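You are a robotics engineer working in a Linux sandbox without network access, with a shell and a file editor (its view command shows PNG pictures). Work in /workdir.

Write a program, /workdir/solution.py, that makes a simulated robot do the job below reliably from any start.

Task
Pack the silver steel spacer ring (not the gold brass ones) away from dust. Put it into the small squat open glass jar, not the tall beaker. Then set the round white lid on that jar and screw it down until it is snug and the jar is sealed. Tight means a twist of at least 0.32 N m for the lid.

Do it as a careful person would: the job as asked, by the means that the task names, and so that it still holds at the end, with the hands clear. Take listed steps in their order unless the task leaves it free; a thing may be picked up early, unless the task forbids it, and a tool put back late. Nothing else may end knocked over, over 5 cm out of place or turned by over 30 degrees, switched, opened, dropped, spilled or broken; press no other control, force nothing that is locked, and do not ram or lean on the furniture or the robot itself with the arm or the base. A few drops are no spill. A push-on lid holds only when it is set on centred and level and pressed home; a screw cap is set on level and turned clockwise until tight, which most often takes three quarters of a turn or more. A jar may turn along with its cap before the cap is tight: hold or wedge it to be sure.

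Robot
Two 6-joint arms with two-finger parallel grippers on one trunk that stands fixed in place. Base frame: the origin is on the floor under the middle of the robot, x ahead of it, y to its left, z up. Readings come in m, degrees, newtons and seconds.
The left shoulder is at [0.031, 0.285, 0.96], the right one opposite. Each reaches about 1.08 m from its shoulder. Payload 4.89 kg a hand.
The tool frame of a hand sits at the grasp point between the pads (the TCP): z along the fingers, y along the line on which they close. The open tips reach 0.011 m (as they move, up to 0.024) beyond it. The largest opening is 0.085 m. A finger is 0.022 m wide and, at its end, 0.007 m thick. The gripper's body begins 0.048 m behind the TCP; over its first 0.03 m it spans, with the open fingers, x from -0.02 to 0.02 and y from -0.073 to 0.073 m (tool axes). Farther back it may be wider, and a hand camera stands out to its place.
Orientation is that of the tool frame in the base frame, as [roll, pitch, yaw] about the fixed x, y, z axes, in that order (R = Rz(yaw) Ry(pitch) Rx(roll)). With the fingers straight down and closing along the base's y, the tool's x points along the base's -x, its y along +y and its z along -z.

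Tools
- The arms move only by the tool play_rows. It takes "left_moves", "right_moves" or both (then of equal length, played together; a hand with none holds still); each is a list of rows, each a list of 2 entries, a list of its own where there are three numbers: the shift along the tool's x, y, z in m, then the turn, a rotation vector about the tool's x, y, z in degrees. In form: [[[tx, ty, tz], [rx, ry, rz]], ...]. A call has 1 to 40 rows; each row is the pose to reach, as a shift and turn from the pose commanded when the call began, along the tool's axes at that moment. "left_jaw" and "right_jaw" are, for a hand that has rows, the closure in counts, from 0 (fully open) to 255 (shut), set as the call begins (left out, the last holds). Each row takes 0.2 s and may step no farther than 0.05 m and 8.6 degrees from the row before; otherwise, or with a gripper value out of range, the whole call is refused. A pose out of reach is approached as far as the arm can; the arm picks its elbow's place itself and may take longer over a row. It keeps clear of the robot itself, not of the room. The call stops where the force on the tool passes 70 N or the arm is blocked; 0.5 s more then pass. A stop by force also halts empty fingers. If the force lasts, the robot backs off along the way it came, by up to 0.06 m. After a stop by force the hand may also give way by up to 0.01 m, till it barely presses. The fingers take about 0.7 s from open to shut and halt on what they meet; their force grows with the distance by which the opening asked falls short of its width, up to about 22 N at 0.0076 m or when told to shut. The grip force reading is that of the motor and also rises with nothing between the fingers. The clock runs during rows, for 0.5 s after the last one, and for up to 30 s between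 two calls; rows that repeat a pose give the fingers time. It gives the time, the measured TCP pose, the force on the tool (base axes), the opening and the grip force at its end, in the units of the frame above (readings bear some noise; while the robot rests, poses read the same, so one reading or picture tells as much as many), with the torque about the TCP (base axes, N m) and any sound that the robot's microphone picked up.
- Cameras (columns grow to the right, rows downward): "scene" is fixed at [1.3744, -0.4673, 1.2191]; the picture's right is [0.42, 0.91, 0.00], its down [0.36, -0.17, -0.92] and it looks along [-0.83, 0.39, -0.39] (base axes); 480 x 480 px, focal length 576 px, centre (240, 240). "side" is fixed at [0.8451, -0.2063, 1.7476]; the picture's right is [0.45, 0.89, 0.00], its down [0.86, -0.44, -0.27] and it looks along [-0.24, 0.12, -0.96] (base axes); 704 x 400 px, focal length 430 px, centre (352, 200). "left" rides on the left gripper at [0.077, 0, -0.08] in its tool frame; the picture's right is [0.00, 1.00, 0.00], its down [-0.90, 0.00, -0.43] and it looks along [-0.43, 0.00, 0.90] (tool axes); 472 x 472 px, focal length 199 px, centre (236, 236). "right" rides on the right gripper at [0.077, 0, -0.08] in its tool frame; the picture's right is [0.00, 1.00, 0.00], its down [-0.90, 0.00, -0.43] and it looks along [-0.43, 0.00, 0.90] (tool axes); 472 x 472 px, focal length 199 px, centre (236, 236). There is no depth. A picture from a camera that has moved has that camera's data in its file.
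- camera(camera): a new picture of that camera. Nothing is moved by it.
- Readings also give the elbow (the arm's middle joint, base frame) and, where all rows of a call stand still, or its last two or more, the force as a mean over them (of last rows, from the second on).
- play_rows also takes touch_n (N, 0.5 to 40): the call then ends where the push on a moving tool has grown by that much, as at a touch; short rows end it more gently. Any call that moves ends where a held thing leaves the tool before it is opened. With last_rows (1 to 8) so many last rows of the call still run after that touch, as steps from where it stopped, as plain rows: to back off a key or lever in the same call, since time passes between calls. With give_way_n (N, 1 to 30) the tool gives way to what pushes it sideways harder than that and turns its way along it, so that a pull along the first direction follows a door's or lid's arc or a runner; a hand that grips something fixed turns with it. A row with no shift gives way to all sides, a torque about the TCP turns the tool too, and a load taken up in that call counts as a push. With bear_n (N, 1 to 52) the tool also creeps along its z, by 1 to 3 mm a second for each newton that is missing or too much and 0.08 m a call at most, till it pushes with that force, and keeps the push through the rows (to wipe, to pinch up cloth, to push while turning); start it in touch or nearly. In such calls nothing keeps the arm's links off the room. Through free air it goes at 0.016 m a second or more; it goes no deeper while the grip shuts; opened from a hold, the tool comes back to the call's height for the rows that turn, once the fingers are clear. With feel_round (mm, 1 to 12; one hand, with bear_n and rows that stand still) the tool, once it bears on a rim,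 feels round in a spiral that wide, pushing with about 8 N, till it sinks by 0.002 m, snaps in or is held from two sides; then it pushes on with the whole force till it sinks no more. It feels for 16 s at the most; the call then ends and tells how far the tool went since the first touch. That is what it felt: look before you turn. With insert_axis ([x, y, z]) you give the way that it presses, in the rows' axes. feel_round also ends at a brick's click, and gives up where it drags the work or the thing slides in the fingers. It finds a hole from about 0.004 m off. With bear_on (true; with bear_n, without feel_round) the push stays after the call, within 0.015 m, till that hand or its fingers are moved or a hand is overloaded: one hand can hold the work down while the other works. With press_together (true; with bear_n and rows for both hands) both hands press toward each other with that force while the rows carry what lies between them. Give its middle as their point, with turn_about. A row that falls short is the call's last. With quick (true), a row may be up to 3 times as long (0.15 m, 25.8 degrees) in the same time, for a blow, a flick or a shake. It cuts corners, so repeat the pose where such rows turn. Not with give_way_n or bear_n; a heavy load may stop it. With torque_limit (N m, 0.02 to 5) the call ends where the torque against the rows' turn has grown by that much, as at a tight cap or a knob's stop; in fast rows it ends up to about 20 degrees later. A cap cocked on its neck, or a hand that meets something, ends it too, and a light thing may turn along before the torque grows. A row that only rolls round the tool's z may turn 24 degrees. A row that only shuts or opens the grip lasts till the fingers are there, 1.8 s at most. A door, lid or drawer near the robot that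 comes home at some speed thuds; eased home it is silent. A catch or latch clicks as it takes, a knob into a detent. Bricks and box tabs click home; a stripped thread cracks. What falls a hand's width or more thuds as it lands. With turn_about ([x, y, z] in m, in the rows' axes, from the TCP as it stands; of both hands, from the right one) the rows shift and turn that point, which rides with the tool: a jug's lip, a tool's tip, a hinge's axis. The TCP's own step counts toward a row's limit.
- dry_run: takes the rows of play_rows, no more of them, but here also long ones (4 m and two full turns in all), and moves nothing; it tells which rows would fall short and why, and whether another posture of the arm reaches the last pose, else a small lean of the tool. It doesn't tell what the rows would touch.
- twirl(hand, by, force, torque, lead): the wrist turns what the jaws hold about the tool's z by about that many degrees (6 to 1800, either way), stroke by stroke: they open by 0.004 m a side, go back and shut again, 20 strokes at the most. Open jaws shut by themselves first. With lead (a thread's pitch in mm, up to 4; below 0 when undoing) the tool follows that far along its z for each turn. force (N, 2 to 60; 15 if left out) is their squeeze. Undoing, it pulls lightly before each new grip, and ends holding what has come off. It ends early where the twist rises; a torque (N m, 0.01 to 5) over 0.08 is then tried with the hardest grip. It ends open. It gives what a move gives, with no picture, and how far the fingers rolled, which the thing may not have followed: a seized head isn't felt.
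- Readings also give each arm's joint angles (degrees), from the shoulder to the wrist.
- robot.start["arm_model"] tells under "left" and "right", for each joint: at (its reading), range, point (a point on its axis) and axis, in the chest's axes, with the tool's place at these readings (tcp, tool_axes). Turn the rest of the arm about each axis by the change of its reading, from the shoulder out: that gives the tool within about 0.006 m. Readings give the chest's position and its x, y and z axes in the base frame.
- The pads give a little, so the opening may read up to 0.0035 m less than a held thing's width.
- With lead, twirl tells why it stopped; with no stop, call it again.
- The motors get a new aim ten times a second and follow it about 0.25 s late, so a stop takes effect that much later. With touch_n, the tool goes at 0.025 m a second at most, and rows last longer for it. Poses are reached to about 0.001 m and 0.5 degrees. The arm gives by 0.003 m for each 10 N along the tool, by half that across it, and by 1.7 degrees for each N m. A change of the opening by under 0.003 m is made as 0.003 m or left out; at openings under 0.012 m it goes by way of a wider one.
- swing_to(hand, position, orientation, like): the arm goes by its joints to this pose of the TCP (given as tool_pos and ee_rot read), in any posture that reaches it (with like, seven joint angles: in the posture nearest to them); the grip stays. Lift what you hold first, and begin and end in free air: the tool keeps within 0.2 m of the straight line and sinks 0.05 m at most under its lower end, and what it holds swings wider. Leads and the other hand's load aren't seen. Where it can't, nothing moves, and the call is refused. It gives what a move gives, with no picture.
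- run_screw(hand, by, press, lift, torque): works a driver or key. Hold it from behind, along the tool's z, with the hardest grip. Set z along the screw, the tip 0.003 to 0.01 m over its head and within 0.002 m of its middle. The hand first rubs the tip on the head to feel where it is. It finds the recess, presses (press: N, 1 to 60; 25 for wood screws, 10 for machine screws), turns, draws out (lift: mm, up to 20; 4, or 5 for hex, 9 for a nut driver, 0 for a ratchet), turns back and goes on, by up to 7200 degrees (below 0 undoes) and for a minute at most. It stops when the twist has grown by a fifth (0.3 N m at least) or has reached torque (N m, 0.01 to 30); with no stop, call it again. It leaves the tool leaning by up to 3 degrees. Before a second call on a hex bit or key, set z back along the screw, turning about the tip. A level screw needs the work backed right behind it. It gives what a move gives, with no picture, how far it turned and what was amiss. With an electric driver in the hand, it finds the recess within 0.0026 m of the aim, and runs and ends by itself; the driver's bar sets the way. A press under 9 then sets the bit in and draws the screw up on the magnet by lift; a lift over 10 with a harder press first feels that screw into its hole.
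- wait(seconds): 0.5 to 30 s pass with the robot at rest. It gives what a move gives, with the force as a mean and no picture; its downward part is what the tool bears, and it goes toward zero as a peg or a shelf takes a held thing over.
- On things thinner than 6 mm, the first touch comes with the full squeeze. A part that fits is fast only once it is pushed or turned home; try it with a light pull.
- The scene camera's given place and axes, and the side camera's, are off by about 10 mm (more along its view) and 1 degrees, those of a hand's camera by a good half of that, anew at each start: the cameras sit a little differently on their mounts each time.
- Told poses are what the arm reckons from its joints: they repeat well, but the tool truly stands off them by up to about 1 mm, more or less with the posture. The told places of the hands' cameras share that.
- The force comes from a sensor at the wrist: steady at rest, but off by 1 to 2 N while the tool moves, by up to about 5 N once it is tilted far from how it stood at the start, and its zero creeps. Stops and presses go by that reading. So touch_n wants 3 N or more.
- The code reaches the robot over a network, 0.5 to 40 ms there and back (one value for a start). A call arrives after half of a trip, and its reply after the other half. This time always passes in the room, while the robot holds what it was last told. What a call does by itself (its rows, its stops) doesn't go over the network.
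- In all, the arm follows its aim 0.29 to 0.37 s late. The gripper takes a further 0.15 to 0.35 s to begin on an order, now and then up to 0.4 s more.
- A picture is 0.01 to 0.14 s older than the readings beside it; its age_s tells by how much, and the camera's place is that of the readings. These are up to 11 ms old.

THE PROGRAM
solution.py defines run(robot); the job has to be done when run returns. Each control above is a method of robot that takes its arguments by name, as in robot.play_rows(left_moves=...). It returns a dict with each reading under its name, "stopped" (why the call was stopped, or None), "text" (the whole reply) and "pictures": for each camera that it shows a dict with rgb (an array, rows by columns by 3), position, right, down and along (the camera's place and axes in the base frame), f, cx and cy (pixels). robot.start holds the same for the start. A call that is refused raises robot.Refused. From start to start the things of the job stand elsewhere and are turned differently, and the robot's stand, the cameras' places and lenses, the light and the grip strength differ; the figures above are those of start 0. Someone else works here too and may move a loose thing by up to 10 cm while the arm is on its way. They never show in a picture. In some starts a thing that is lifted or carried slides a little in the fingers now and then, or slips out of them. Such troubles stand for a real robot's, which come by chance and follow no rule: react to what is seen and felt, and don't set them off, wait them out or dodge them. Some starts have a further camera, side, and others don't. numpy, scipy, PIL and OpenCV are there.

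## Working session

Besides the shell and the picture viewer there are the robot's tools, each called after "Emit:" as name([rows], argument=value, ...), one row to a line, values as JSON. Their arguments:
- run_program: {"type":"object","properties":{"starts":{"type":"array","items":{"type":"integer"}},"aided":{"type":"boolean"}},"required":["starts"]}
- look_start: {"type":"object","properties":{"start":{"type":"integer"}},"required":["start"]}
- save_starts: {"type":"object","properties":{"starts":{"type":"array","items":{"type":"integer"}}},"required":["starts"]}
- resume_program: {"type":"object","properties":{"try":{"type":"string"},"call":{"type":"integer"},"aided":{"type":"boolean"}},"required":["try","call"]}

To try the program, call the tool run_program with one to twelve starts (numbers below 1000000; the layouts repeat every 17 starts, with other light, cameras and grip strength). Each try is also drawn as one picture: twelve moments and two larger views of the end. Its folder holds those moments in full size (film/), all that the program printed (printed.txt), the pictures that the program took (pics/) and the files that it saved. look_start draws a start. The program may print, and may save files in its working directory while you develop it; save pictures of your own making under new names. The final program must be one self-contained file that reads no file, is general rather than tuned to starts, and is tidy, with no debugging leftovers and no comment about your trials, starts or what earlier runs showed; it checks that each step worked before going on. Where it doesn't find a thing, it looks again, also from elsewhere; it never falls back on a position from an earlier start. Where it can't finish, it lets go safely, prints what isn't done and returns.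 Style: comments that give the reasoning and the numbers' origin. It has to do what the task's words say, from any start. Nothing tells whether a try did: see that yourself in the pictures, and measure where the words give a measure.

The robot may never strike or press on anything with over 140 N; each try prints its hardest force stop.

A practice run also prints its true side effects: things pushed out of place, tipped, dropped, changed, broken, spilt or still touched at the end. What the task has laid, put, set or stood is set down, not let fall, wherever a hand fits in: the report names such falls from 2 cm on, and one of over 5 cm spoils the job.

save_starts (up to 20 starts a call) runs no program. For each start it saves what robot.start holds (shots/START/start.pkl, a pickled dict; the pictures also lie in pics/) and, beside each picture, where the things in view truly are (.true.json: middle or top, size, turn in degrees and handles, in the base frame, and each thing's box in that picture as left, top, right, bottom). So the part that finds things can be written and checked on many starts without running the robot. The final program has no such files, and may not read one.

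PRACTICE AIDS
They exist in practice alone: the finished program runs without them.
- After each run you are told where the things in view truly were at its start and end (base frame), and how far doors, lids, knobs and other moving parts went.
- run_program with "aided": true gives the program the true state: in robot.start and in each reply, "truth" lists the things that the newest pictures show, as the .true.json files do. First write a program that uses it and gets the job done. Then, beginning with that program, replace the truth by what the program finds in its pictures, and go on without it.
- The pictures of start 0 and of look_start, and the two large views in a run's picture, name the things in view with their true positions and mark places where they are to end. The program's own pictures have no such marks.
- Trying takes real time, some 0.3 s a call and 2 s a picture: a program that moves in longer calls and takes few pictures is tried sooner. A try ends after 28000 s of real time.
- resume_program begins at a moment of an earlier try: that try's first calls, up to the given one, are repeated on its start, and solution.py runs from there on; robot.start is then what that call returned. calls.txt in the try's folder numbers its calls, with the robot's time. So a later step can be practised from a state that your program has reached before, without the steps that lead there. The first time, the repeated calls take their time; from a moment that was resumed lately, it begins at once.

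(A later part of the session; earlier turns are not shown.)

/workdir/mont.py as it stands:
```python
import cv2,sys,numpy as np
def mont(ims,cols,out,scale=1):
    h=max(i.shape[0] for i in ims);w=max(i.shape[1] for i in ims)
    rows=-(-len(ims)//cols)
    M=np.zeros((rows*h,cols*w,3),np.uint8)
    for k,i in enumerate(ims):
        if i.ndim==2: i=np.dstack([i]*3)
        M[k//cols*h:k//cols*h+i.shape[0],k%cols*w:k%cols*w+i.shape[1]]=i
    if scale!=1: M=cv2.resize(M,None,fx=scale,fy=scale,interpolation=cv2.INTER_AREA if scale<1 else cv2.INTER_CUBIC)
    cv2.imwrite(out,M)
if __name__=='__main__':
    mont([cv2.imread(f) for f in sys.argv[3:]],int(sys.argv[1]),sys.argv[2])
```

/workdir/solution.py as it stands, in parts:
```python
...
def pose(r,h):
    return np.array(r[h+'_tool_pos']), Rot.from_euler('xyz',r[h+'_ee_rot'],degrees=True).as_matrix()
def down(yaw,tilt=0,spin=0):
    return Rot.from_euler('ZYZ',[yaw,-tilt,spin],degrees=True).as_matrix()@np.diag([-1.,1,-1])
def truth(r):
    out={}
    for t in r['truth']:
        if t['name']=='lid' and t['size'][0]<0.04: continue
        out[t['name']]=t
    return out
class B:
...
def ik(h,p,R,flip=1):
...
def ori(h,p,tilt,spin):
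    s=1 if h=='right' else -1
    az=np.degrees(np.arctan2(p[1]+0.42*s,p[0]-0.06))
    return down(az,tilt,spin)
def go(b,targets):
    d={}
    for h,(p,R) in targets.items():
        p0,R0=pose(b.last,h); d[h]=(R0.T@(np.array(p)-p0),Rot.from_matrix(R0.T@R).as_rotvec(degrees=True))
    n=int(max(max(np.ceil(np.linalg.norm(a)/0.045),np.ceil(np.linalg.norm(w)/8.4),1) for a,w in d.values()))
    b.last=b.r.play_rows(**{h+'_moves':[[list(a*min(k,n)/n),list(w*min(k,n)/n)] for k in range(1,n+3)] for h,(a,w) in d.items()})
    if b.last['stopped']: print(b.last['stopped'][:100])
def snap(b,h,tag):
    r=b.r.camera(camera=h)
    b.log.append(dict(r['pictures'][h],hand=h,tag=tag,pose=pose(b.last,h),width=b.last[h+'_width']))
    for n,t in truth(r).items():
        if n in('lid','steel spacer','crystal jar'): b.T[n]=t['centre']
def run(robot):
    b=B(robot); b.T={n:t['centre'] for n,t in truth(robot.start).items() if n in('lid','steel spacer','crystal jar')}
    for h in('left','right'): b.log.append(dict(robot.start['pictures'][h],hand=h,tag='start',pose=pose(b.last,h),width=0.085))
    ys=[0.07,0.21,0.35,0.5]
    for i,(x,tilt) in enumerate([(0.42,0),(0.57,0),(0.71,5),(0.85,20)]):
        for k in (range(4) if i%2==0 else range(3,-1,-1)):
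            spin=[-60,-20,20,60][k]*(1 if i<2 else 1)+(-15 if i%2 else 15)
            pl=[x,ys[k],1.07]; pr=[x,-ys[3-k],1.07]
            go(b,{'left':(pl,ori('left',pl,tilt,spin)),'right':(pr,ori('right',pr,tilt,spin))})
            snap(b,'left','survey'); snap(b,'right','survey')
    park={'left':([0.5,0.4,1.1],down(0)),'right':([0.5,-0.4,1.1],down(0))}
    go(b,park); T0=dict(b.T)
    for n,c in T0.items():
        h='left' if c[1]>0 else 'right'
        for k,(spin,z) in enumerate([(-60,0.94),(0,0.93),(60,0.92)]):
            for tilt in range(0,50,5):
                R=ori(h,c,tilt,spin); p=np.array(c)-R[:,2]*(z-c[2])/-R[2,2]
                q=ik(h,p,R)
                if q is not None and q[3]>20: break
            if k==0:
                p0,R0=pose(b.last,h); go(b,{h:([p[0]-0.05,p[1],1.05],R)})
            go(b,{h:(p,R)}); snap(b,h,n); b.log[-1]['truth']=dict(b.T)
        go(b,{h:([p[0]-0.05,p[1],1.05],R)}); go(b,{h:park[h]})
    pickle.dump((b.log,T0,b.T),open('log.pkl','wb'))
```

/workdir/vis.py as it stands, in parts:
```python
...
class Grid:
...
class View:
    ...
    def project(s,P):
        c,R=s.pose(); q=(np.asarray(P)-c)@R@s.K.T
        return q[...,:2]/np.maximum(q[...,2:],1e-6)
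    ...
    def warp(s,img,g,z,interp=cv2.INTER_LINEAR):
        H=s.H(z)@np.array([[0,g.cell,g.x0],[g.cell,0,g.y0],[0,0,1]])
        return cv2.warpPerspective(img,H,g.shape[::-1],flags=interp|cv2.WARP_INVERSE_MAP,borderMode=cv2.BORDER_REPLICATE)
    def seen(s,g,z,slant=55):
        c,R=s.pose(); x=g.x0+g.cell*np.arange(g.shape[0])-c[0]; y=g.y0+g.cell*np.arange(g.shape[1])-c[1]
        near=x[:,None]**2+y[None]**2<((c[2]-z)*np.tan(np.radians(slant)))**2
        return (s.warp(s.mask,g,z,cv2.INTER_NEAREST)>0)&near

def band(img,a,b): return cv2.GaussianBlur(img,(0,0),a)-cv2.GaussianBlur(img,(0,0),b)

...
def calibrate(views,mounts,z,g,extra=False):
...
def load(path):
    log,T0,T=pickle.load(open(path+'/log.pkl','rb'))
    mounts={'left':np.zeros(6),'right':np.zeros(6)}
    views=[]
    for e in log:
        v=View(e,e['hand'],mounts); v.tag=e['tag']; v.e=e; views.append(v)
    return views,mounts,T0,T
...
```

View /workdir/v/m.png

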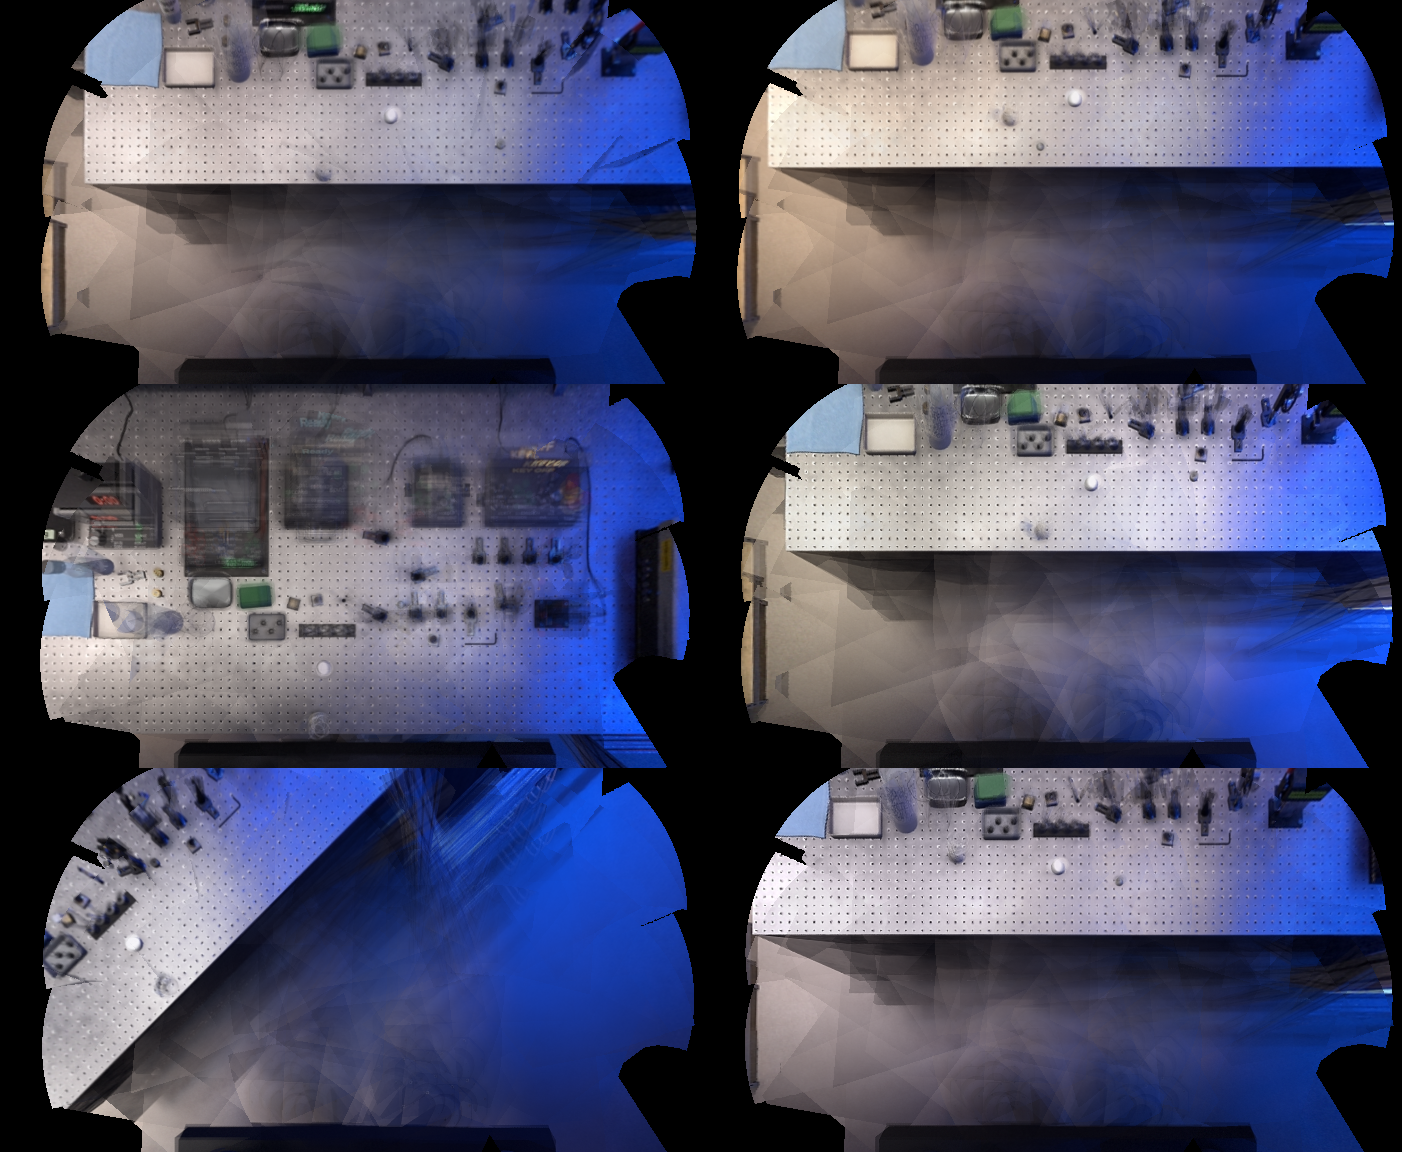

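```bash
cd /workdir; python3 -c "
import pickle,json,glob,numpy as np
np.set_printoptions(precision=2,suppress=True)
for s in range(20):
    d=pickle.load(open(f'shots/{s}/start.pkl','rb'))
    th={}
    for f in glob.glob(f'shots/{s}/pics/*.true.json'):
        for t in json.load(open(f))['things']: th[t['name']]=np.array(t['centre'])
    mid=(th['steel spacer']+th['crystal jar'])/2
    p=d['pictures']['scene']; q=d['pictures']['side']
    A=np.c_[p['along'],-q['along']]; t=np.linalg.lstsq(A,q['position']-p['position'],rcond=None)[0]
    a=p['position']+t[0]*p['along']; b=q['position']+t[1]*q['along']
    hands=(np.array(d['left_tool_pos'])+d['right_tool_pos'])/2
    print(s,'mid',mid[:2],'meet',a,round(np.linalg.norm(a-b),3),'hands',hands[:2])
"; python3 mont.py 3 v/m.png runs/008_start8/film/03*.png runs/008_start5/film/05*.png runs/008_start6/film/05*.png
```

```text
0 mid [ 0.77 -0.13] meet [ 0.61 -0.11  0.86] 0.022 hands [ 0.55 -0.06]
1 mid [0.85 0.13] meet [0.69 0.12 0.99] 0.051 hands [0.61 0.04]
2 mid [ 0.78 -0.03] meet [ 0.7  -0.04  0.95] 0.001 hands [ 0.59 -0.03]
3 mid [ 0.86 -0.2 ] meet [ 0.63 -0.13  0.91] 0.033 hands [ 0.54 -0.1 ]
4 mid [ 0.8  -0.03] meet [ 0.72 -0.07  0.95] 0.005 hands [0.56 0.05]
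5 mid [0.42 0.02] meet [0.34 0.08 0.94] 0.083 hands [0.53 0.18]
6 mid [ 0.89 -0.15] meet [ 0.56 -0.24  0.84] 0.014 hands [ 0.46 -0.22]
7 mid [ 0.8  -0.08] meet [ 0.68 -0.05  0.9 ] 0.025 hands [0.59 0.03]
8 mid [0.78 0.61] meet [0.6  0.44 0.9 ] 0.181 hands [0.47 0.28]
9 mid [0.85 0.03] meet [0.69 0.01 0.89] 0.057 hands [0.57 0.03]
10 mid [0.86 0.06] meet [0.65 0.01 0.93] 0.04 hands [0.53 0.08]
11 mid [0.95 0.09] meet [0.77 0.04 0.89] 0.053 hands [0.57 0.1 ]
12 mid [ 0.83 -0.01] meet [ 0.7  -0.04  0.95] 0.013 hands [0.59 0.02]
13 mid [ 0.89 -0.06] meet [0.7  0.03 0.93] 0.019 hands [0.54 0.01]
14 mid [ 0.76 -0.12] meet [ 0.68 -0.04  0.92] 0.006 hands [ 0.57 -0.07]
15 mid [ 0.81 -0.12] meet [ 0.7  -0.12  0.92] 0.056 hands [ 0.58 -0.11]
16 mid [0.86 0.1 ] meet [0.7  0.01 0.93] 0.021 hands [0.55 0.04]
17 mid [ 0.77 -0.13] meet [ 0.61 -0.1   0.91] 0.028 hands [0.59 0.05]
18 mid [0.85 0.13] meet [0.65 0.07 0.89] 0.011 hands [0.55 0.06]
19 mid [ 0.78 -0.03] meet [0.6  0.02 0.9 ] 0.086 hands [0.59 0.01]
```

Emit:
run_program(starts=[2,3,4,7,9,10,12,13,14,15,16], aided=true)

```text
start 2: the program ran to its end; ended at 87 s after 76 calls; force stops 0; side effects: none; picture: runs/009_start2/film.png
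truly, at the start (base frame, m): steel spacer middle [0.752, -0.091, 0.765], turned 114.0 degrees; crystal jar middle [0.801, 0.032, 0.786], turned 120.0 degrees; upper mirror knob middle [1.017, -0.132, 0.862], turned to 0.0 degrees (shut 0.0, open 120.0); cured mirror middle [0.983, -0.3, 0.768], turned -98.0 degrees
truly, at the end (base frame, m): steel spacer middle [0.752, -0.091, 0.765], turned 114.0 degrees; crystal jar middle [0.801, 0.032, 0.786], turned 120.0 degrees
truly, parts that move: upper mirror knob turns from 0 (shut) to 120 (open) degrees: 0 at the start, 0 to 0 on the way, 0 at the end; beam shutter slides from 0 (shut) to 25 (open) mm: 0 at the start, 0 to 0 on the way, 0 at the end; filter wheel turns from 0 (shut) to 270 (open) degrees: 0 at the start, 0 to 0 on the way, 0 at the end; lower mirror knob turns from 0 (shut) to 120 (open) degrees: 0 at the start, 0 to 0 on the way, 0 at the end; waveplate lever turns from 0 (shut) to 46 (open) degrees: -0 at the start, -0 to -0 on the way, -0 at the end

start 3: the program ran to its end; ended at 88 s after 76 calls; force stops 0; side effects: none; picture: runs/009_start3/film.png
truly, at the start (base frame, m): steel spacer middle [0.802, -0.276, 0.765], turned 43.0 degrees; crystal jar middle [0.924, -0.121, 0.786], turned 81.0 degrees
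truly, at the end (base frame, m): steel spacer middle [0.802, -0.276, 0.765], turned 43.0 degrees; crystal jar middle [0.924, -0.121, 0.786], turned 81.0 degrees
truly, parts that move: upper mirror knob turns from 0 (shut) to 120 (open) degrees: 0 at the start, 0 to 0 on the way, 0 at the end; lower mirror knob turns from 0 (shut) to 120 (open) degrees: 0 at the start, 0 to 0 on the way, 0 at the end; waveplate lever turns from 0 (shut) to 46 (open) degrees: -0 at the start, -0 to -0 on the way, -0 at the end; beam shutter slides from 0 (shut) to 25 (open) mm: 0 at the start, 0 to 0 on the way, 0 at the end; filter wheel turns from 0 (shut) to 270 (open) degrees: 0 at the start, 0 to 0 on the way, 0 at the end

start 4: the program ran to its end; ended at 89 s after 76 calls; force stops 0; side effects: none; picture: runs/009_start4/film.png
truly, at the start (base frame, m): steel spacer middle [0.78, -0.084, 0.765], turned -83.0 degrees; crystal jar middle [0.81, 0.025, 0.786], turned 100.0 degrees
truly, at the end (base frame, m): steel spacer middle [0.78, -0.084, 0.765], turned -83.0 degrees; crystal jar middle [0.81, 0.025, 0.786], turned 100.0 degrees
truly, parts that move: upper mirror knob turns from 0 (shut) to 120 (open) degrees: 0 at the start, 0 to 0 on the way, 0 at the end; lower mirror knob turns from 0 (shut) to 120 (open) degrees: 0 at the start, 0 to 0 on the way, 0 at the end; waveplate lever turns from 0 (shut) to 46 (open) degrees: -0 at the start, -0 to -0 on the way, -0 at the end; beam shutter slides from 0 (shut) to 25 (open) mm: 0 at the start, 0 to 0 on the way, 0 at the end; filter wheel turns from 0 (shut) to 270 (open) degrees: 0 at the start, 0 to 0 on the way, 0 at the end

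start 7: the program ran to its end; ended at 87 s after 76 calls; force stops 0; side effects: none; picture: runs/009_start7/film.png
truly, at the start (base frame, m): steel spacer middle [0.795, -0.254, 0.765], turned -78.0 degrees; crystal jar middle [0.815, 0.098, 0.786], turned 19.0 degrees
truly, at the end (base frame, m): steel spacer middle [0.795, -0.254, 0.765], turned -78.0 degrees; crystal jar middle [0.815, 0.098, 0.786], turned 19.0 degrees
truly, parts that move: upper mirror knob turns from 0 (shut) to 120 (open) degrees: 0 at the start, 0 to 0 on the way, 0 at the end; lower mirror knob turns from 0 (shut) to 120 (open) degrees: 0 at the start, 0 to 0 on the way, 0 at the end; waveplate lever turns from 0 (shut) to 46 (open) degrees: -0 at the start, -0 to -0 on the way, -0 at the end; filter wheel turns from 0 (shut) to 270 (open) degrees: 0 at the start, 0 to 0 on the way, 0 at the end; beam shutter slides from 0 (shut) to 25 (open) mm: 0 at the start, 0 to 0 on the way, 0 at the end

start 9: the program ran to its end; ended at 86 s after 76 calls; force stops 0; side effects: none; picture: runs/009_start9/film.png
truly, at the start (base frame, m): steel spacer middle [0.907, -0.165, 0.765], turned 14.0 degrees; crystal jar middle [0.791, 0.223, 0.786], turned -9.0 degrees
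truly, at the end (base frame, m): steel spacer middle [0.907, -0.165, 0.765], turned 14.0 degrees; crystal jar middle [0.791, 0.223, 0.786], turned -9.0 degrees
truly, parts that move: upper mirror knob turns from 0 (shut) to 120 (open) degrees: 0 at the start, 0 to 0 on the way, 0 at the end; lower mirror knob turns from 0 (shut) to 120 (open) degrees: 0 at the start, 0 to 0 on the way, 0 at the end; waveplate lever turns from 0 (shut) to 46 (open) degrees: -0 at the start, -0 to -0 on the way, -0 at the end; filter wheel turns from 0 (shut) to 270 (open) degrees: 0 at the start, 0 to 0 on the way, 0 at the end; beam shutter slides from 0 (shut) to 25 (open) mm: 0 at the start, 0 to 0 on the way, 0 at the end

start 10: the program ran to its end; ended at 88 s after 76 calls; force stops 0; side effects: none; picture: runs/009_start10/film.png
truly, at the start (base frame, m): steel spacer middle [0.929, -0.075, 0.765], turned -118.0 degrees; crystal jar middle [0.798, 0.199, 0.786], turned -177.0 degrees
truly, at the end (base frame, m): steel spacer middle [0.929, -0.075, 0.765], turned -118.0 degrees; crystal jar middle [0.798, 0.199, 0.786], turned -177.0 degrees
truly, parts that move: upper mirror knob turns from 0 (shut) to 120 (open) degrees: 0 at the start, 0 to 0 on the way, 0 at the end; lower mirror knob turns from 0 (shut) to 120 (open) degrees: 0 at the start, 0 to 0 on the way, 0 at the end; waveplate lever turns from 0 (shut) to 46 (open) degrees: -0 at the start, -0 to -0 on the way, -0 at the end; beam shutter slides from 0 (shut) to 25 (open) mm: 0 at the start, 0 to 0 on the way, 0 at the end; filter wheel turns from 0 (shut) to 270 (open) degrees: 0 at the start, 0 to 0 on the way, 0 at the end

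start 12: the program ran to its end; ended at 89 s after 76 calls; force stops 0; side effects: none; picture: runs/009_start12/film.png
truly, at the start (base frame, m): steel spacer middle [0.892, -0.197, 0.765], turned -159.0 degrees; crystal jar middle [0.76, 0.183, 0.786], turned 0.0 degrees
truly, at the end (base frame, m): steel spacer middle [0.892, -0.197, 0.765], turned -159.0 degrees; crystal jar middle [0.76, 0.183, 0.786], turned 0.0 degrees
truly, parts that move: upper mirror knob turns from 0 (shut) to 120 (open) degrees: 0 at the start, 0 to 0 on the way, 0 at the end; lower mirror knob turns from 0 (shut) to 120 (open) degrees: 0 at the start, 0 to 0 on the way, 0 at the end; beam shutter slides from 0 (shut) to 25 (open) mm: 0 at the start, 0 to 0 on the way, 0 at the end; filter wheel turns from 0 (shut) to 270 (open) degrees: 0 at the start, 0 to 0 on the way, 0 at the end; waveplate lever turns from 0 (shut) to 46 (open) degrees: -0 at the start, -0 to -0 on the way, -0 at the end

start 13: the program ran to its end; ended at 91 s after 76 calls; force stops 0; side effects: none; picture: runs/009_start13/film.png
truly, at the start (base frame, m): steel spacer middle [0.829, -0.194, 0.765], turned -169.0 degrees; crystal jar middle [0.946, 0.084, 0.786], turned 105.0 degrees
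truly, at the end (base frame, m): steel spacer middle [0.829, -0.194, 0.765], turned -169.0 degrees; crystal jar middle [0.946, 0.084, 0.786], turned 105.0 degrees
truly, parts that move: upper mirror knob turns from 0 (shut) to 120 (open) degrees: 0 at the start, 0 to 0 on the way, 0 at the end; lower mirror knob turns from 0 (shut) to 120 (open) degrees: 0 at the start, 0 to 0 on the way, 0 at the end; waveplate lever turns from 0 (shut) to 46 (open) degrees: -0 at the start, -0 to -0 on the way, -0 at the end; beam shutter slides from 0 (shut) to 25 (open) mm: 0 at the start, 0 to 0 on the way, 0 at the end; filter wheel turns from 0 (shut) to 270 (open) degrees: 0 at the start, 0 to 0 on the way, 0 at the end

start 14: the program ran to its end; ended at 86 s after 76 calls; force stops 0; side effects: none; picture: runs/009_start14/film.png
truly, at the start (base frame, m): steel spacer middle [0.771, -0.244, 0.765], turned 102.0 degrees; crystal jar middle [0.745, 0.009, 0.786], turned 132.0 degrees
truly, at the end (base frame, m): steel spacer middle [0.771, -0.244, 0.765], turned 102.0 degrees; crystal jar middle [0.745, 0.009, 0.786], turned 132.0 degrees
truly, parts that move: beam shutter slides from 0 (shut) to 25 (open) mm: 0 at the start, 0 to 0 on the way, 0 at the end; waveplate lever turns from 0 (shut) to 46 (open) degrees: -0 at the start, -0 to -0 on the way, -0 at the end; filter wheel turns from 0 (shut) to 270 (open) degrees: 0 at the start, 0 to 0 on the way, 0 at the end; upper mirror knob turns from 0 (shut) to 120 (open) degrees: 0 at the start, 0 to 0 on the way, 0 at the end; lower mirror knob turns from 0 (shut) to 120 (open) degrees: 0 at the start, 0 to 0 on the way, 0 at the end

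start 15: the program ran to its end; ended at 89 s after 76 calls; force stops 0; side effects: none; picture: runs/009_start15/film.png
truly, at the start (base frame, m): steel spacer middle [0.855, -0.22, 0.765], turned -133.0 degrees; crystal jar middle [0.762, -0.023, 0.786], turned -119.0 degrees
truly, at the end (base frame, m): steel spacer middle [0.855, -0.22, 0.765], turned -133.0 degrees; crystal jar middle [0.762, -0.023, 0.786], turned -119.0 degrees
truly, parts that move: beam shutter slides from 0 (shut) to 25 (open) mm: 0 at the start, 0 to 0 on the way, 0 at the end; upper mirror knob turns from 0 (shut) to 120 (open) degrees: 0 at the start, 0 to 0 on the way, 0 at the end; filter wheel turns from 0 (shut) to 270 (open) degrees: 0 at the start, 0 to 0 on the way, 0 at the end; lower mirror knob turns from 0 (shut) to 120 (open) degrees: 0 at the start, 0 to 0 on the way, 0 at the end; waveplate lever turns from 0 (shut) to 46 (open) degrees: -0 at the start, -0 to -0 on the way, -0 at the end

start 16: the program ran to its end; ended at 91 s after 76 calls; force stops 0; side effects: none; picture: runs/009_start16/film.png
truly, at the start (base frame, m): steel spacer middle [0.826, 0.079, 0.765], turned -123.0 degrees; crystal jar middle [0.898, 0.129, 0.786], turned 49.0 degrees
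truly, at the end (base frame, m): steel spacer middle [0.826, 0.079, 0.765], turned -123.0 degrees; crystal jar middle [0.898, 0.129, 0.786], turned 49.0 degrees
truly, parts that move: upper mirror knob turns from 0 (shut) to 120 (open) degrees: 0 at the start, 0 to 0 on the way, 0 at the end; beam shutter slides from 0 (shut) to 25 (open) mm: 0 at the start, 0 to 0 on the way, 0 at the end; filter wheel turns from 0 (shut) to 270 (open) degrees: 0 at the start, 0 to 0 on the way, 0 at the end; waveplate lever turns from 0 (shut) to 46 (open) degrees: -0 at the start, -0 to -0 on the way, -0 at the end; lower mirror knob turns from 0 (shut) to 120 (open) degrees: 0 at the start, 0 to 0 on the way, 0 at the end
```

```bash
cd /workdir; mkdir -p data; for d in runs/008_start* runs/009_start*; do s=${d##*start}; ln -sfn ../$d data/$s; done; cat > cal_all.py <<'EOF'
from vis import *
import io,contextlib
for s in range(17):
    views,mounts,T0,T=load(f'data/{s}'); sv=[v for v in views if v.tag!='start']
    g=Grid(0.1,1.25,-0.9,1.0,0.002)
    with contextlib.redirect_stdout(io.StringIO()): z=calibrate(sv,mounts,0.76,g)
    pickle.dump((mounts,z),open(f'data/{s}/cal.pkl','wb')); print(s,round(z,4),end='; ')
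EOF
python3 cal_all.py
cat > st.py <<'EOF'
from vis import *
def loadc(s):
    views,mounts,T0,T=load(f'data/{s}'); m,z=pickle.load(open(f'data/{s}/cal.pkl','rb')); mounts.update(m); return views,z,T0
def agree(views,g,z,win=1.5,eps=0.02):
    n=np.zeros(g.shape,np.float32); s1=n.copy(); s2=n.copy()
    for v in views:
        m=v.seen(g,z,50); t=v.warp(v.tex,g,z)*m
        n+=m; s1+=t; s2+=t*t
    cross=cv2.GaussianBlur((s1*s1-s2)/np.maximum(n*(n-1),1),(0,0),win); own=cv2.GaussianBlur(s2/np.maximum(n,1),(0,0),win)
    return cross/(own+eps**2)*(n>=3),n
def relief(views,g,z0):
    for v in views: v.tex=band(v.log,0.7,2.5)
    hs=np.arange(0,0.251,0.005)
    S=np.array([agree(views,g,z0+h)[0] for h in hs])
    votes=np.zeros(S.shape,np.uint8)
    for v in views:
        best=np.zeros(v.log.shape,np.float32); Hs=[v.H(z0+h)@np.array([[0,g.cell,g.x0],[g.cell,0,g.y0],[0,0,1]]) for h in hs]
        for k,H in enumerate(Hs): best=np.maximum(best,cv2.warpPerspective(S[k],H,best.shape[::-1]))
        for k,h in enumerate(hs): votes[k]+=(S[k]>=v.warp(best,g,z0+h)-0.03)&v.seen(g,z0+h,50)
    N=np.array([sum(v.seen(g,z0+h,50).astype(np.uint8) for v in views) for h in hs])
    return hs,S,votes,N
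def show(h):
    im=cv2.applyColorMap(np.clip(h/0.2*255,0,255).astype(np.uint8),cv2.COLORMAP_TURBO); im[h<=0]=0
    return im[::-1,::-1].copy()
if __name__=='__main__':
  ims=[]
  for s,g in((5,Grid(0.15,0.85,-0.6,0.75,0.003)),(8,Grid(0.55,1.25,-0.35,1.0,0.003)),(11,Grid(0.55,1.25,-0.6,0.75,0.003))):
    views,z,T0=loadc(s); sv=[v for v in views if v.tag!='start' and v.seen(g,z).any()]
    t=time.time(); hs,S,votes,N=relief(sv,g,z); print(time.time()-t,len(sv))
    acc=0;n=0
    for v in sv:
        m=v.seen(g,z); acc=acc+v.warp(v.rgb,g,z).astype(float)*m[...,None]; n=n+m
    ims.append((acc/np.maximum(n,1)[...,None]).astype(np.uint8)[::-1,::-1,::-1].copy())
    ims.append(show(S[0]*0.2))
    for th,fr in((0.35,0.5),(0.5,0.6)):
        ims.append(show((((S>th)&(votes>=fr*N))*hs[:,None,None]).max(0)))
  mont(ims,4,'v/m.png')
EOF
python3 st.py
```

```text
0 0.7601; 1 0.7609; 2 0.7608; 3 0.7604; 4 0.76; 5 0.7577; 6 0.761; 7 0.7606; 8 0.7591; 9 0.7597; 10 0.7596; 11 0.7615; 12 0.7597; 13 0.7606; 14 0.7604; 15 0.7599; 16 0.7589; 5.803099155426025 41
5.356987237930298 41
5.533674240112305 41
```

View /workdir/v/m.png

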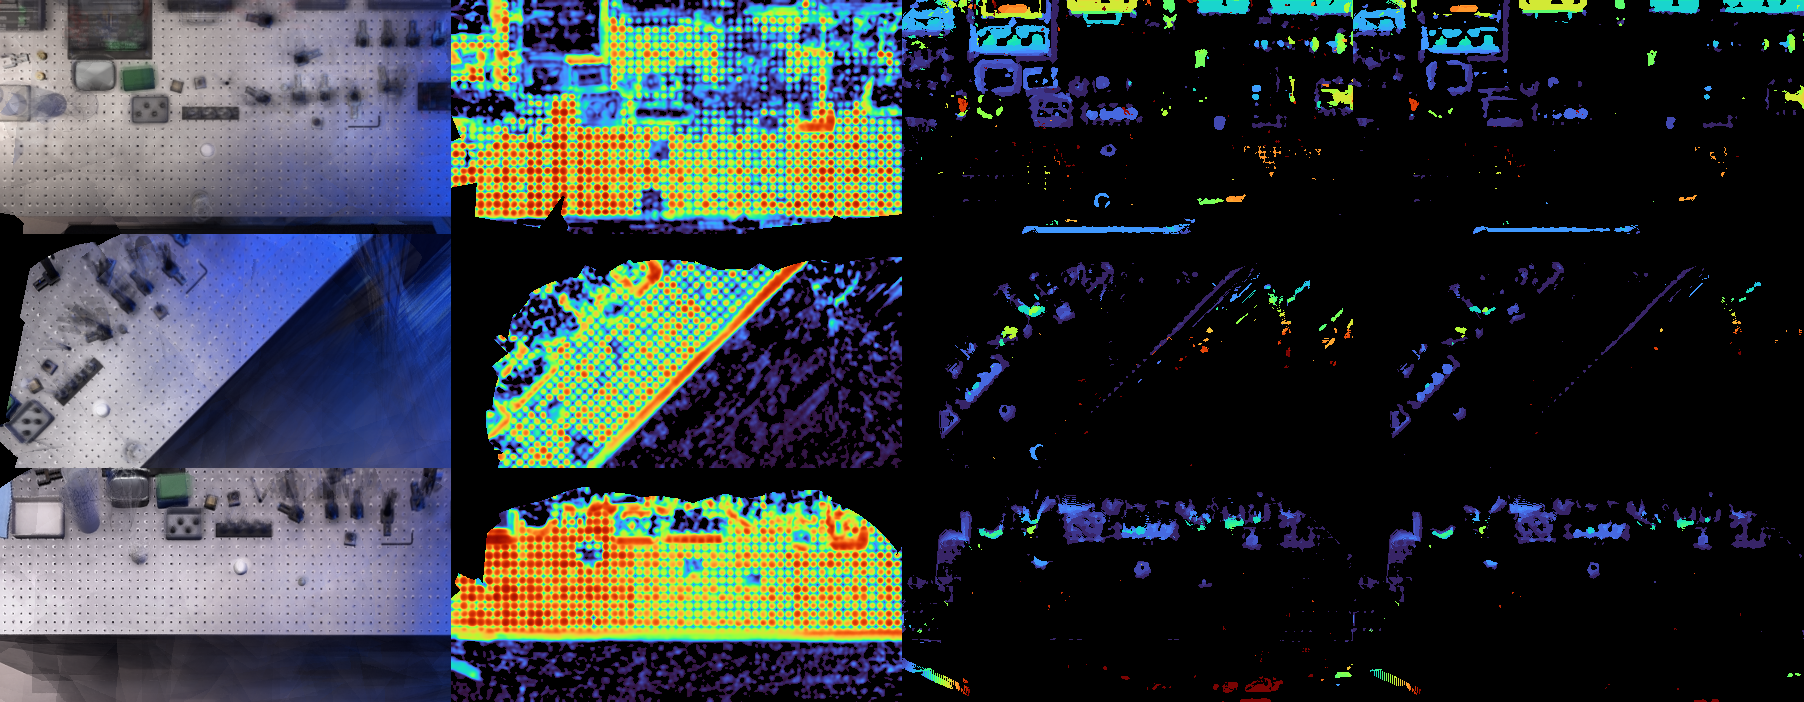

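```bash
cd /workdir; python3 -c "
from st import *
ims=[]
for s,n in((5,'steel spacer'),(8,'steel spacer'),(11,'crystal jar')):
    views,z,T0=loadc(s)
    for v in views:
        if v.tag==n:
            im=v.rgb[:,:,::-1].copy(); u=v.project(T0[n]); cv2.circle(im,tuple(int(a) for a in u),30,(0,255,0),1); ims.append(im[40:400])
mont(ims,3,'v/m.png',1.25)
"
```

```text
(no output)
```

View /workdir/v/m.png

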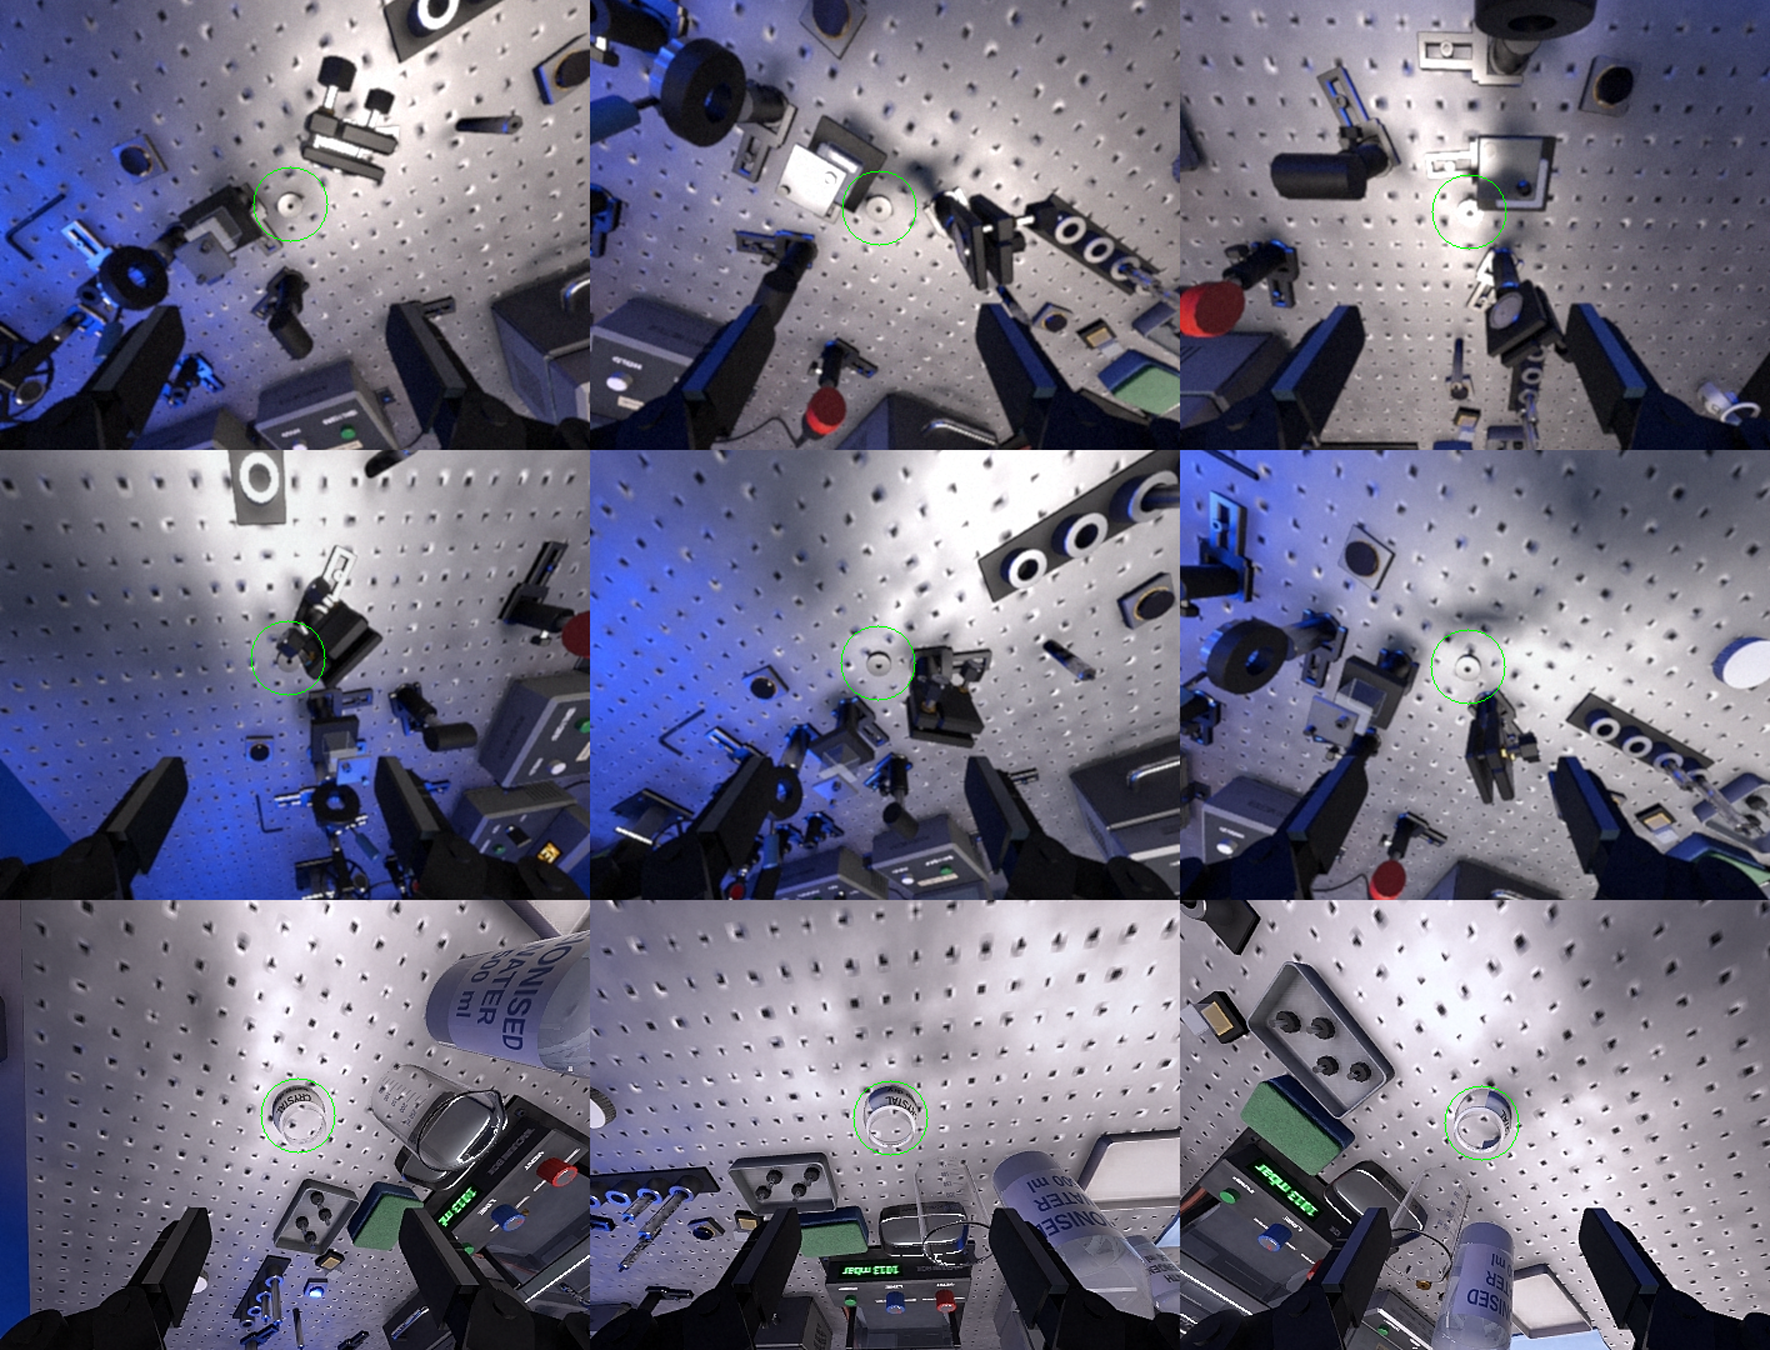

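```bash
cd /workdir; python3 - <<'EOF'
s=open('solution.py').read()
i=s.index('def run(robot)')
s=s[:i]+'''def run(robot):
    b=B(robot); b.T={n:t['centre'] for n,t in truth(robot.start).items() if n in('lid','steel spacer','crystal jar')}
    st={h:np.r_[pose(b.last,h)[0][:2],1.08] for h in('left','right')}
    for spin in(-75,-45,-15,15,45,75):
        go(b,{h:(p,ori(h,p,10,spin)) for h,p in st.items()}); snap(b,'left','first'); snap(b,'right','first')
    park={'left':([0.5,0.45,1.1],down(0)),'right':([0.5,-0.45,1.1],down(0))}
    go(b,park); T0=dict(b.T)
    if 'lid' not in T0: print('no lid')
    for n in('steel spacer','crystal jar','lid'):
        c=b.T[n]; T0[n]=c
        h='left' if c[1]>0 else 'right'
        for z,spins in((0.99,range(-140,141,35)),(0.93,range(140,-141,-35))):
            if z<0.95 and n=='lid': continue
            p=np.array([c[0],c[1],z])
            for tilt in range(0,50,5):
                q=ik(h,p,ori(h,c,tilt,0))
                if q is not None and q[3]>20: break
            for spin in spins:
                go(b,{h:(p,ori(h,c,tilt,spin))}); snap(b,h,n+str(z)); b.log[-1]['truth']=dict(b.T)
        go(b,{h:([p[0]-0.03,p[1],1.0],ori(h,c,tilt,0))}); go(b,{h:park[h]})
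    pickle.dump((b.log,T0,b.T),open('log.pkl','wb'))
'''
open('solution.py','w').write(s)
EOF
```

```text
(no output)
```

Emit:
run_program(starts=[22,25,28,23,17,18], aided=true)

```text
start 22: the program ran to its end; ended at 136 s after 115 calls; force stops 0; side effects: none; picture: runs/010_start22/film.png
truly, at the start (base frame, m): steel spacer middle [0.588, -0.1, 0.765], turned -19.0 degrees; crystal jar middle [0.246, 0.15, 0.786], turned 131.0 degrees; upper mirror knob middle [0.517, -0.032, 0.862], turned to 0.0 degrees (shut 0.0, open 120.0); lid middle [0.535, 0.585, 0.943], turned -90.0 degrees; lower mirror knob middle [0.541, -0.008, 0.828], turned to 0.0 degrees (shut 0.0, open 120.0); lab beaker middle [0.535, 0.49, 0.807], turned -90.0 degrees; waveplate lever middle [0.564, -0.229, 0.854], turned to -0.0 degrees (shut 0.0, open 46.0); thumbscrew middle [0.508, 0.333, 0.775], turned -90.0 degrees; thumbscrew middle [0.532, 0.31, 0.775], turned -90.0 degrees; medium optical post middle [0.6, 0.07, 0.79], turned -90.0 degrees; deionised water bottle middle [0.535, 0.585, 0.854], turned -90.0 degrees; thumbscrew middle [0.508, 0.287, 0.775], turned -90.0 degrees; screw tray middle [0.52, 0.3, 0.771], turned -90.0 degrees; sensor dust cap middle [0.771, -0.051, 0.845], turned -90.0 degrees; wiping sponge middle [0.61, 0.335, 0.776]; thumbscrew middle [0.532, 0.264, 0.775], turned -90.0 degrees
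truly, at the end (base frame, m): steel spacer middle [0.588, -0.1, 0.765], turned -19.0 degrees; crystal jar middle [0.246, 0.15, 0.786], turned 131.0 degrees; lid middle [0.535, 0.585, 0.943], turned -90.0 degrees; beam shutter middle [0.56, -0.492, 0.865], slid to 0.0 (shut 0.0, open 0.025); filter wheel middle [0.584, -0.418, 0.845], turned to 0.0 degrees (shut 0.0, open 270.0); deionised water bottle middle [0.535, 0.585, 0.854], turned -90.0 degrees; lab beaker middle [0.535, 0.49, 0.807], turned -90.0 degrees; waveplate lever middle [0.564, -0.229, 0.854], turned to -0.0 degrees (shut 0.0, open 46.0); beam block on its post middle [0.72, -0.41, 0.825], turned 0.0 degrees; red filter on its post middle [0.72, -0.485, 0.822], turned 0.0 degrees; thumbscrew middle [0.508, 0.333, 0.775], turned -90.0 degrees; acrylic cleaner dish middle [0.621, 0.463, 0.772], turned -90.0 degrees; hex key middle [0.485, -0.34, 0.762], turned -90.0 degrees; thumbscrew middle [0.532, 0.31, 0.775], turned -90.0 degrees; wiping sponge middle [0.61, 0.335, 0.776]; grey filter on its post middle [0.72, -0.56, 0.822], turned 0.0 degrees
truly, parts that move: upper mirror knob turns from 0 (shut) to 120 (open) degrees: 0 at the start, 0 to 0 on the way, 0 at the end; lower mirror knob turns from 0 (shut) to 120 (open) degrees: 0 at the start, 0 to 0 on the way, 0 at the end; waveplate lever turns from 0 (shut) to 46 (open) degrees: -0 at the start, -0 to -0 on the way, -0 at the end; pump line valve knob turns from 0 (shut) to 90 (open) degrees: 0 at the start, 0 to 0 on the way, 0 at the end; vent valve knob turns from 0 (shut) to 90 (open) degrees: 0 at the start, 0 to 0 on the way, 0 at the end; meter power button slides from 0 (shut) to 4 (open) mm: -0 at the start, -0 to -0 on the way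, -0 at the end; beam shutter slides from 0 (shut) to 25 (open) mm: 0 at the start, 0 to 0 on the way, 0 at the end; filter wheel turns from 0 (shut) to 270 (open) degrees: 0 at the start, 0 to 0 on the way, 0 at the end
no lid

start 25: the program ran to its end; ended at 137 s after 115 calls; force stops 0; side effects: none; picture: runs/010_start25/film.png
truly, at the start (base frame, m): steel spacer middle [0.961, 0.631, 0.765], turned -15.0 degrees; crystal jar middle [0.594, 0.59, 0.786], turned 158.0 degrees; lid middle [0.721, 0.693, 0.766], turned -45.0 degrees
truly, at the end (base frame, m): steel spacer middle [0.961, 0.631, 0.765], turned -15.0 degrees; crystal jar middle [0.594, 0.59, 0.786], turned 158.0 degrees
truly, parts that move: upper mirror knob turns from 0 (shut) to 120 (open) degrees: 0 at the start, 0 to 0 on the way, 0 at the end; lower mirror knob turns from 0 (shut) to 120 (open) degrees: 0 at the start, 0 to 0 on the way, 0 at the end; waveplate lever turns from 0 (shut) to 46 (open) degrees: -0 at the start, -0 to -0 on the way, -0 at the end; filter wheel turns from 0 (shut) to 270 (open) degrees: 0 at the start, 0 to 0 on the way, 0 at the end

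start 28: the program ran to its end; ended at 138 s after 115 calls; force stops 0; side effects: none; picture: runs/010_start28/film.png
truly, at the start (base frame, m): steel spacer middle [0.908, -0.154, 0.765], turned 51.0 degrees; crystal jar middle [0.983, 0.333, 0.786], turned -131.0 degrees
truly, at the end (base frame, m): steel spacer middle [0.908, -0.154, 0.765], turned 51.0 degrees; crystal jar middle [0.983, 0.333, 0.786], turned -131.0 degrees
truly, parts that move: upper mirror knob turns from 0 (shut) to 120 (open) degrees: 0 at the start, 0 to 0 on the way, 0 at the end; lower mirror knob turns from 0 (shut) to 120 (open) degrees: 0 at the start, 0 to 0 on the way, 0 at the end; waveplate lever turns from 0 (shut) to 46 (open) degrees: -0 at the start, -0 to -0 on the way, -0 at the end; pump line valve knob turns from 0 (shut) to 90 (open) degrees: 0 at the start, 0 to 0 on the way, 0 at the end; vent valve knob turns from 0 (shut) to 90 (open) degrees: 0 at the start, 0 to 0 on the way, 0 at the end; pump button slides from 0 (shut) to 4 (open) mm: -0 at the start, -0 to -0 on the way, -0 at the end
no lid

start 23: the program ran to its end; ended at 134 s after 115 calls; force stops 0; side effects: none; picture: runs/010_start23/film.png
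truly, at the start (base frame, m): steel spacer middle [0.969, -0.378, 0.765], turned 160.0 degrees; crystal jar middle [0.807, 0.077, 0.786], turned -142.0 degrees
truly, at the end (base frame, m): steel spacer middle [0.969, -0.378, 0.765], turned 160.0 degrees; crystal jar middle [0.807, 0.077, 0.786], turned -142.0 degrees
truly, parts that move: waveplate lever turns from 0 (shut) to 46 (open) degrees: -0 at the start, -0 to -0 on the way, -0 at the end; upper mirror knob turns from 0 (shut) to 120 (open) degrees: 0 at the start, 0 to 0 on the way, 0 at the end; filter wheel turns from 0 (shut) to 270 (open) degrees: 0 at the start, 0 to 0 on the way, 0 at the end; beam shutter slides from 0 (shut) to 25 (open) mm: 0 at the start, 0 to 0 on the way, 0 at the end; lower mirror knob turns from 0 (shut) to 120 (open) degrees: 0 at the start, 0 to 0 on the way, 0 at the end
no lid

start 17: the program ran to its end; ended at 138 s after 115 calls; force stops 0; side effects: none; picture: runs/010_start17/film.png
truly, at the start (base frame, m): steel spacer middle [0.814, -0.4, 0.765], turned 159.0 degrees; crystal jar middle [0.73, 0.132, 0.786], turned -114.0 degrees; lid middle [1.035, 0.385, 0.943], turned -90.0 degrees
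truly, at the end (base frame, m): steel spacer middle [0.814, -0.4, 0.765], turned 159.0 degrees; crystal jar middle [0.73, 0.132, 0.786], turned -114.0 degrees
truly, parts that move: waveplate lever turns from 0 (shut) to 46 (open) degrees: -0 at the start, -0 to -0 on the way, -0 at the end; upper mirror knob turns from 0 (shut) to 120 (open) degrees: 0 at the start, 0 to 0 on the way, 0 at the end; lower mirror knob turns from 0 (shut) to 120 (open) degrees: 0 at the start, 0 to 0 on the way, 0 at the end; filter wheel turns from 0 (shut) to 270 (open) degrees: 0 at the start, 0 to 0 on the way, 0 at the end; beam shutter slides from 0 (shut) to 25 (open) mm: 0 at the start, 0 to 0 on the way, 0 at the end
no lid

start 18: the program ran to its end; ended at 142 s after 115 calls; force stops 0; side effects: none; picture: runs/010_start18/film.png
truly, at the start (base frame, m): steel spacer middle [0.81, 0.083, 0.765], turned 175.0 degrees; crystal jar middle [0.895, 0.172, 0.786], turned -150.0 degrees
truly, at the end (base frame, m): steel spacer middle [0.81, 0.083, 0.765], turned 175.0 degrees; crystal jar middle [0.895, 0.172, 0.786], turned -150.0 degrees
truly, parts that move: upper mirror knob turns from 0 (shut) to 120 (open) degrees: 0 at the start, 0 to 0 on the way, 0 at the end; lower mirror knob turns from 0 (shut) to 120 (open) degrees: 0 at the start, 0 to 0 on the way, 0 at the end
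no lid
```

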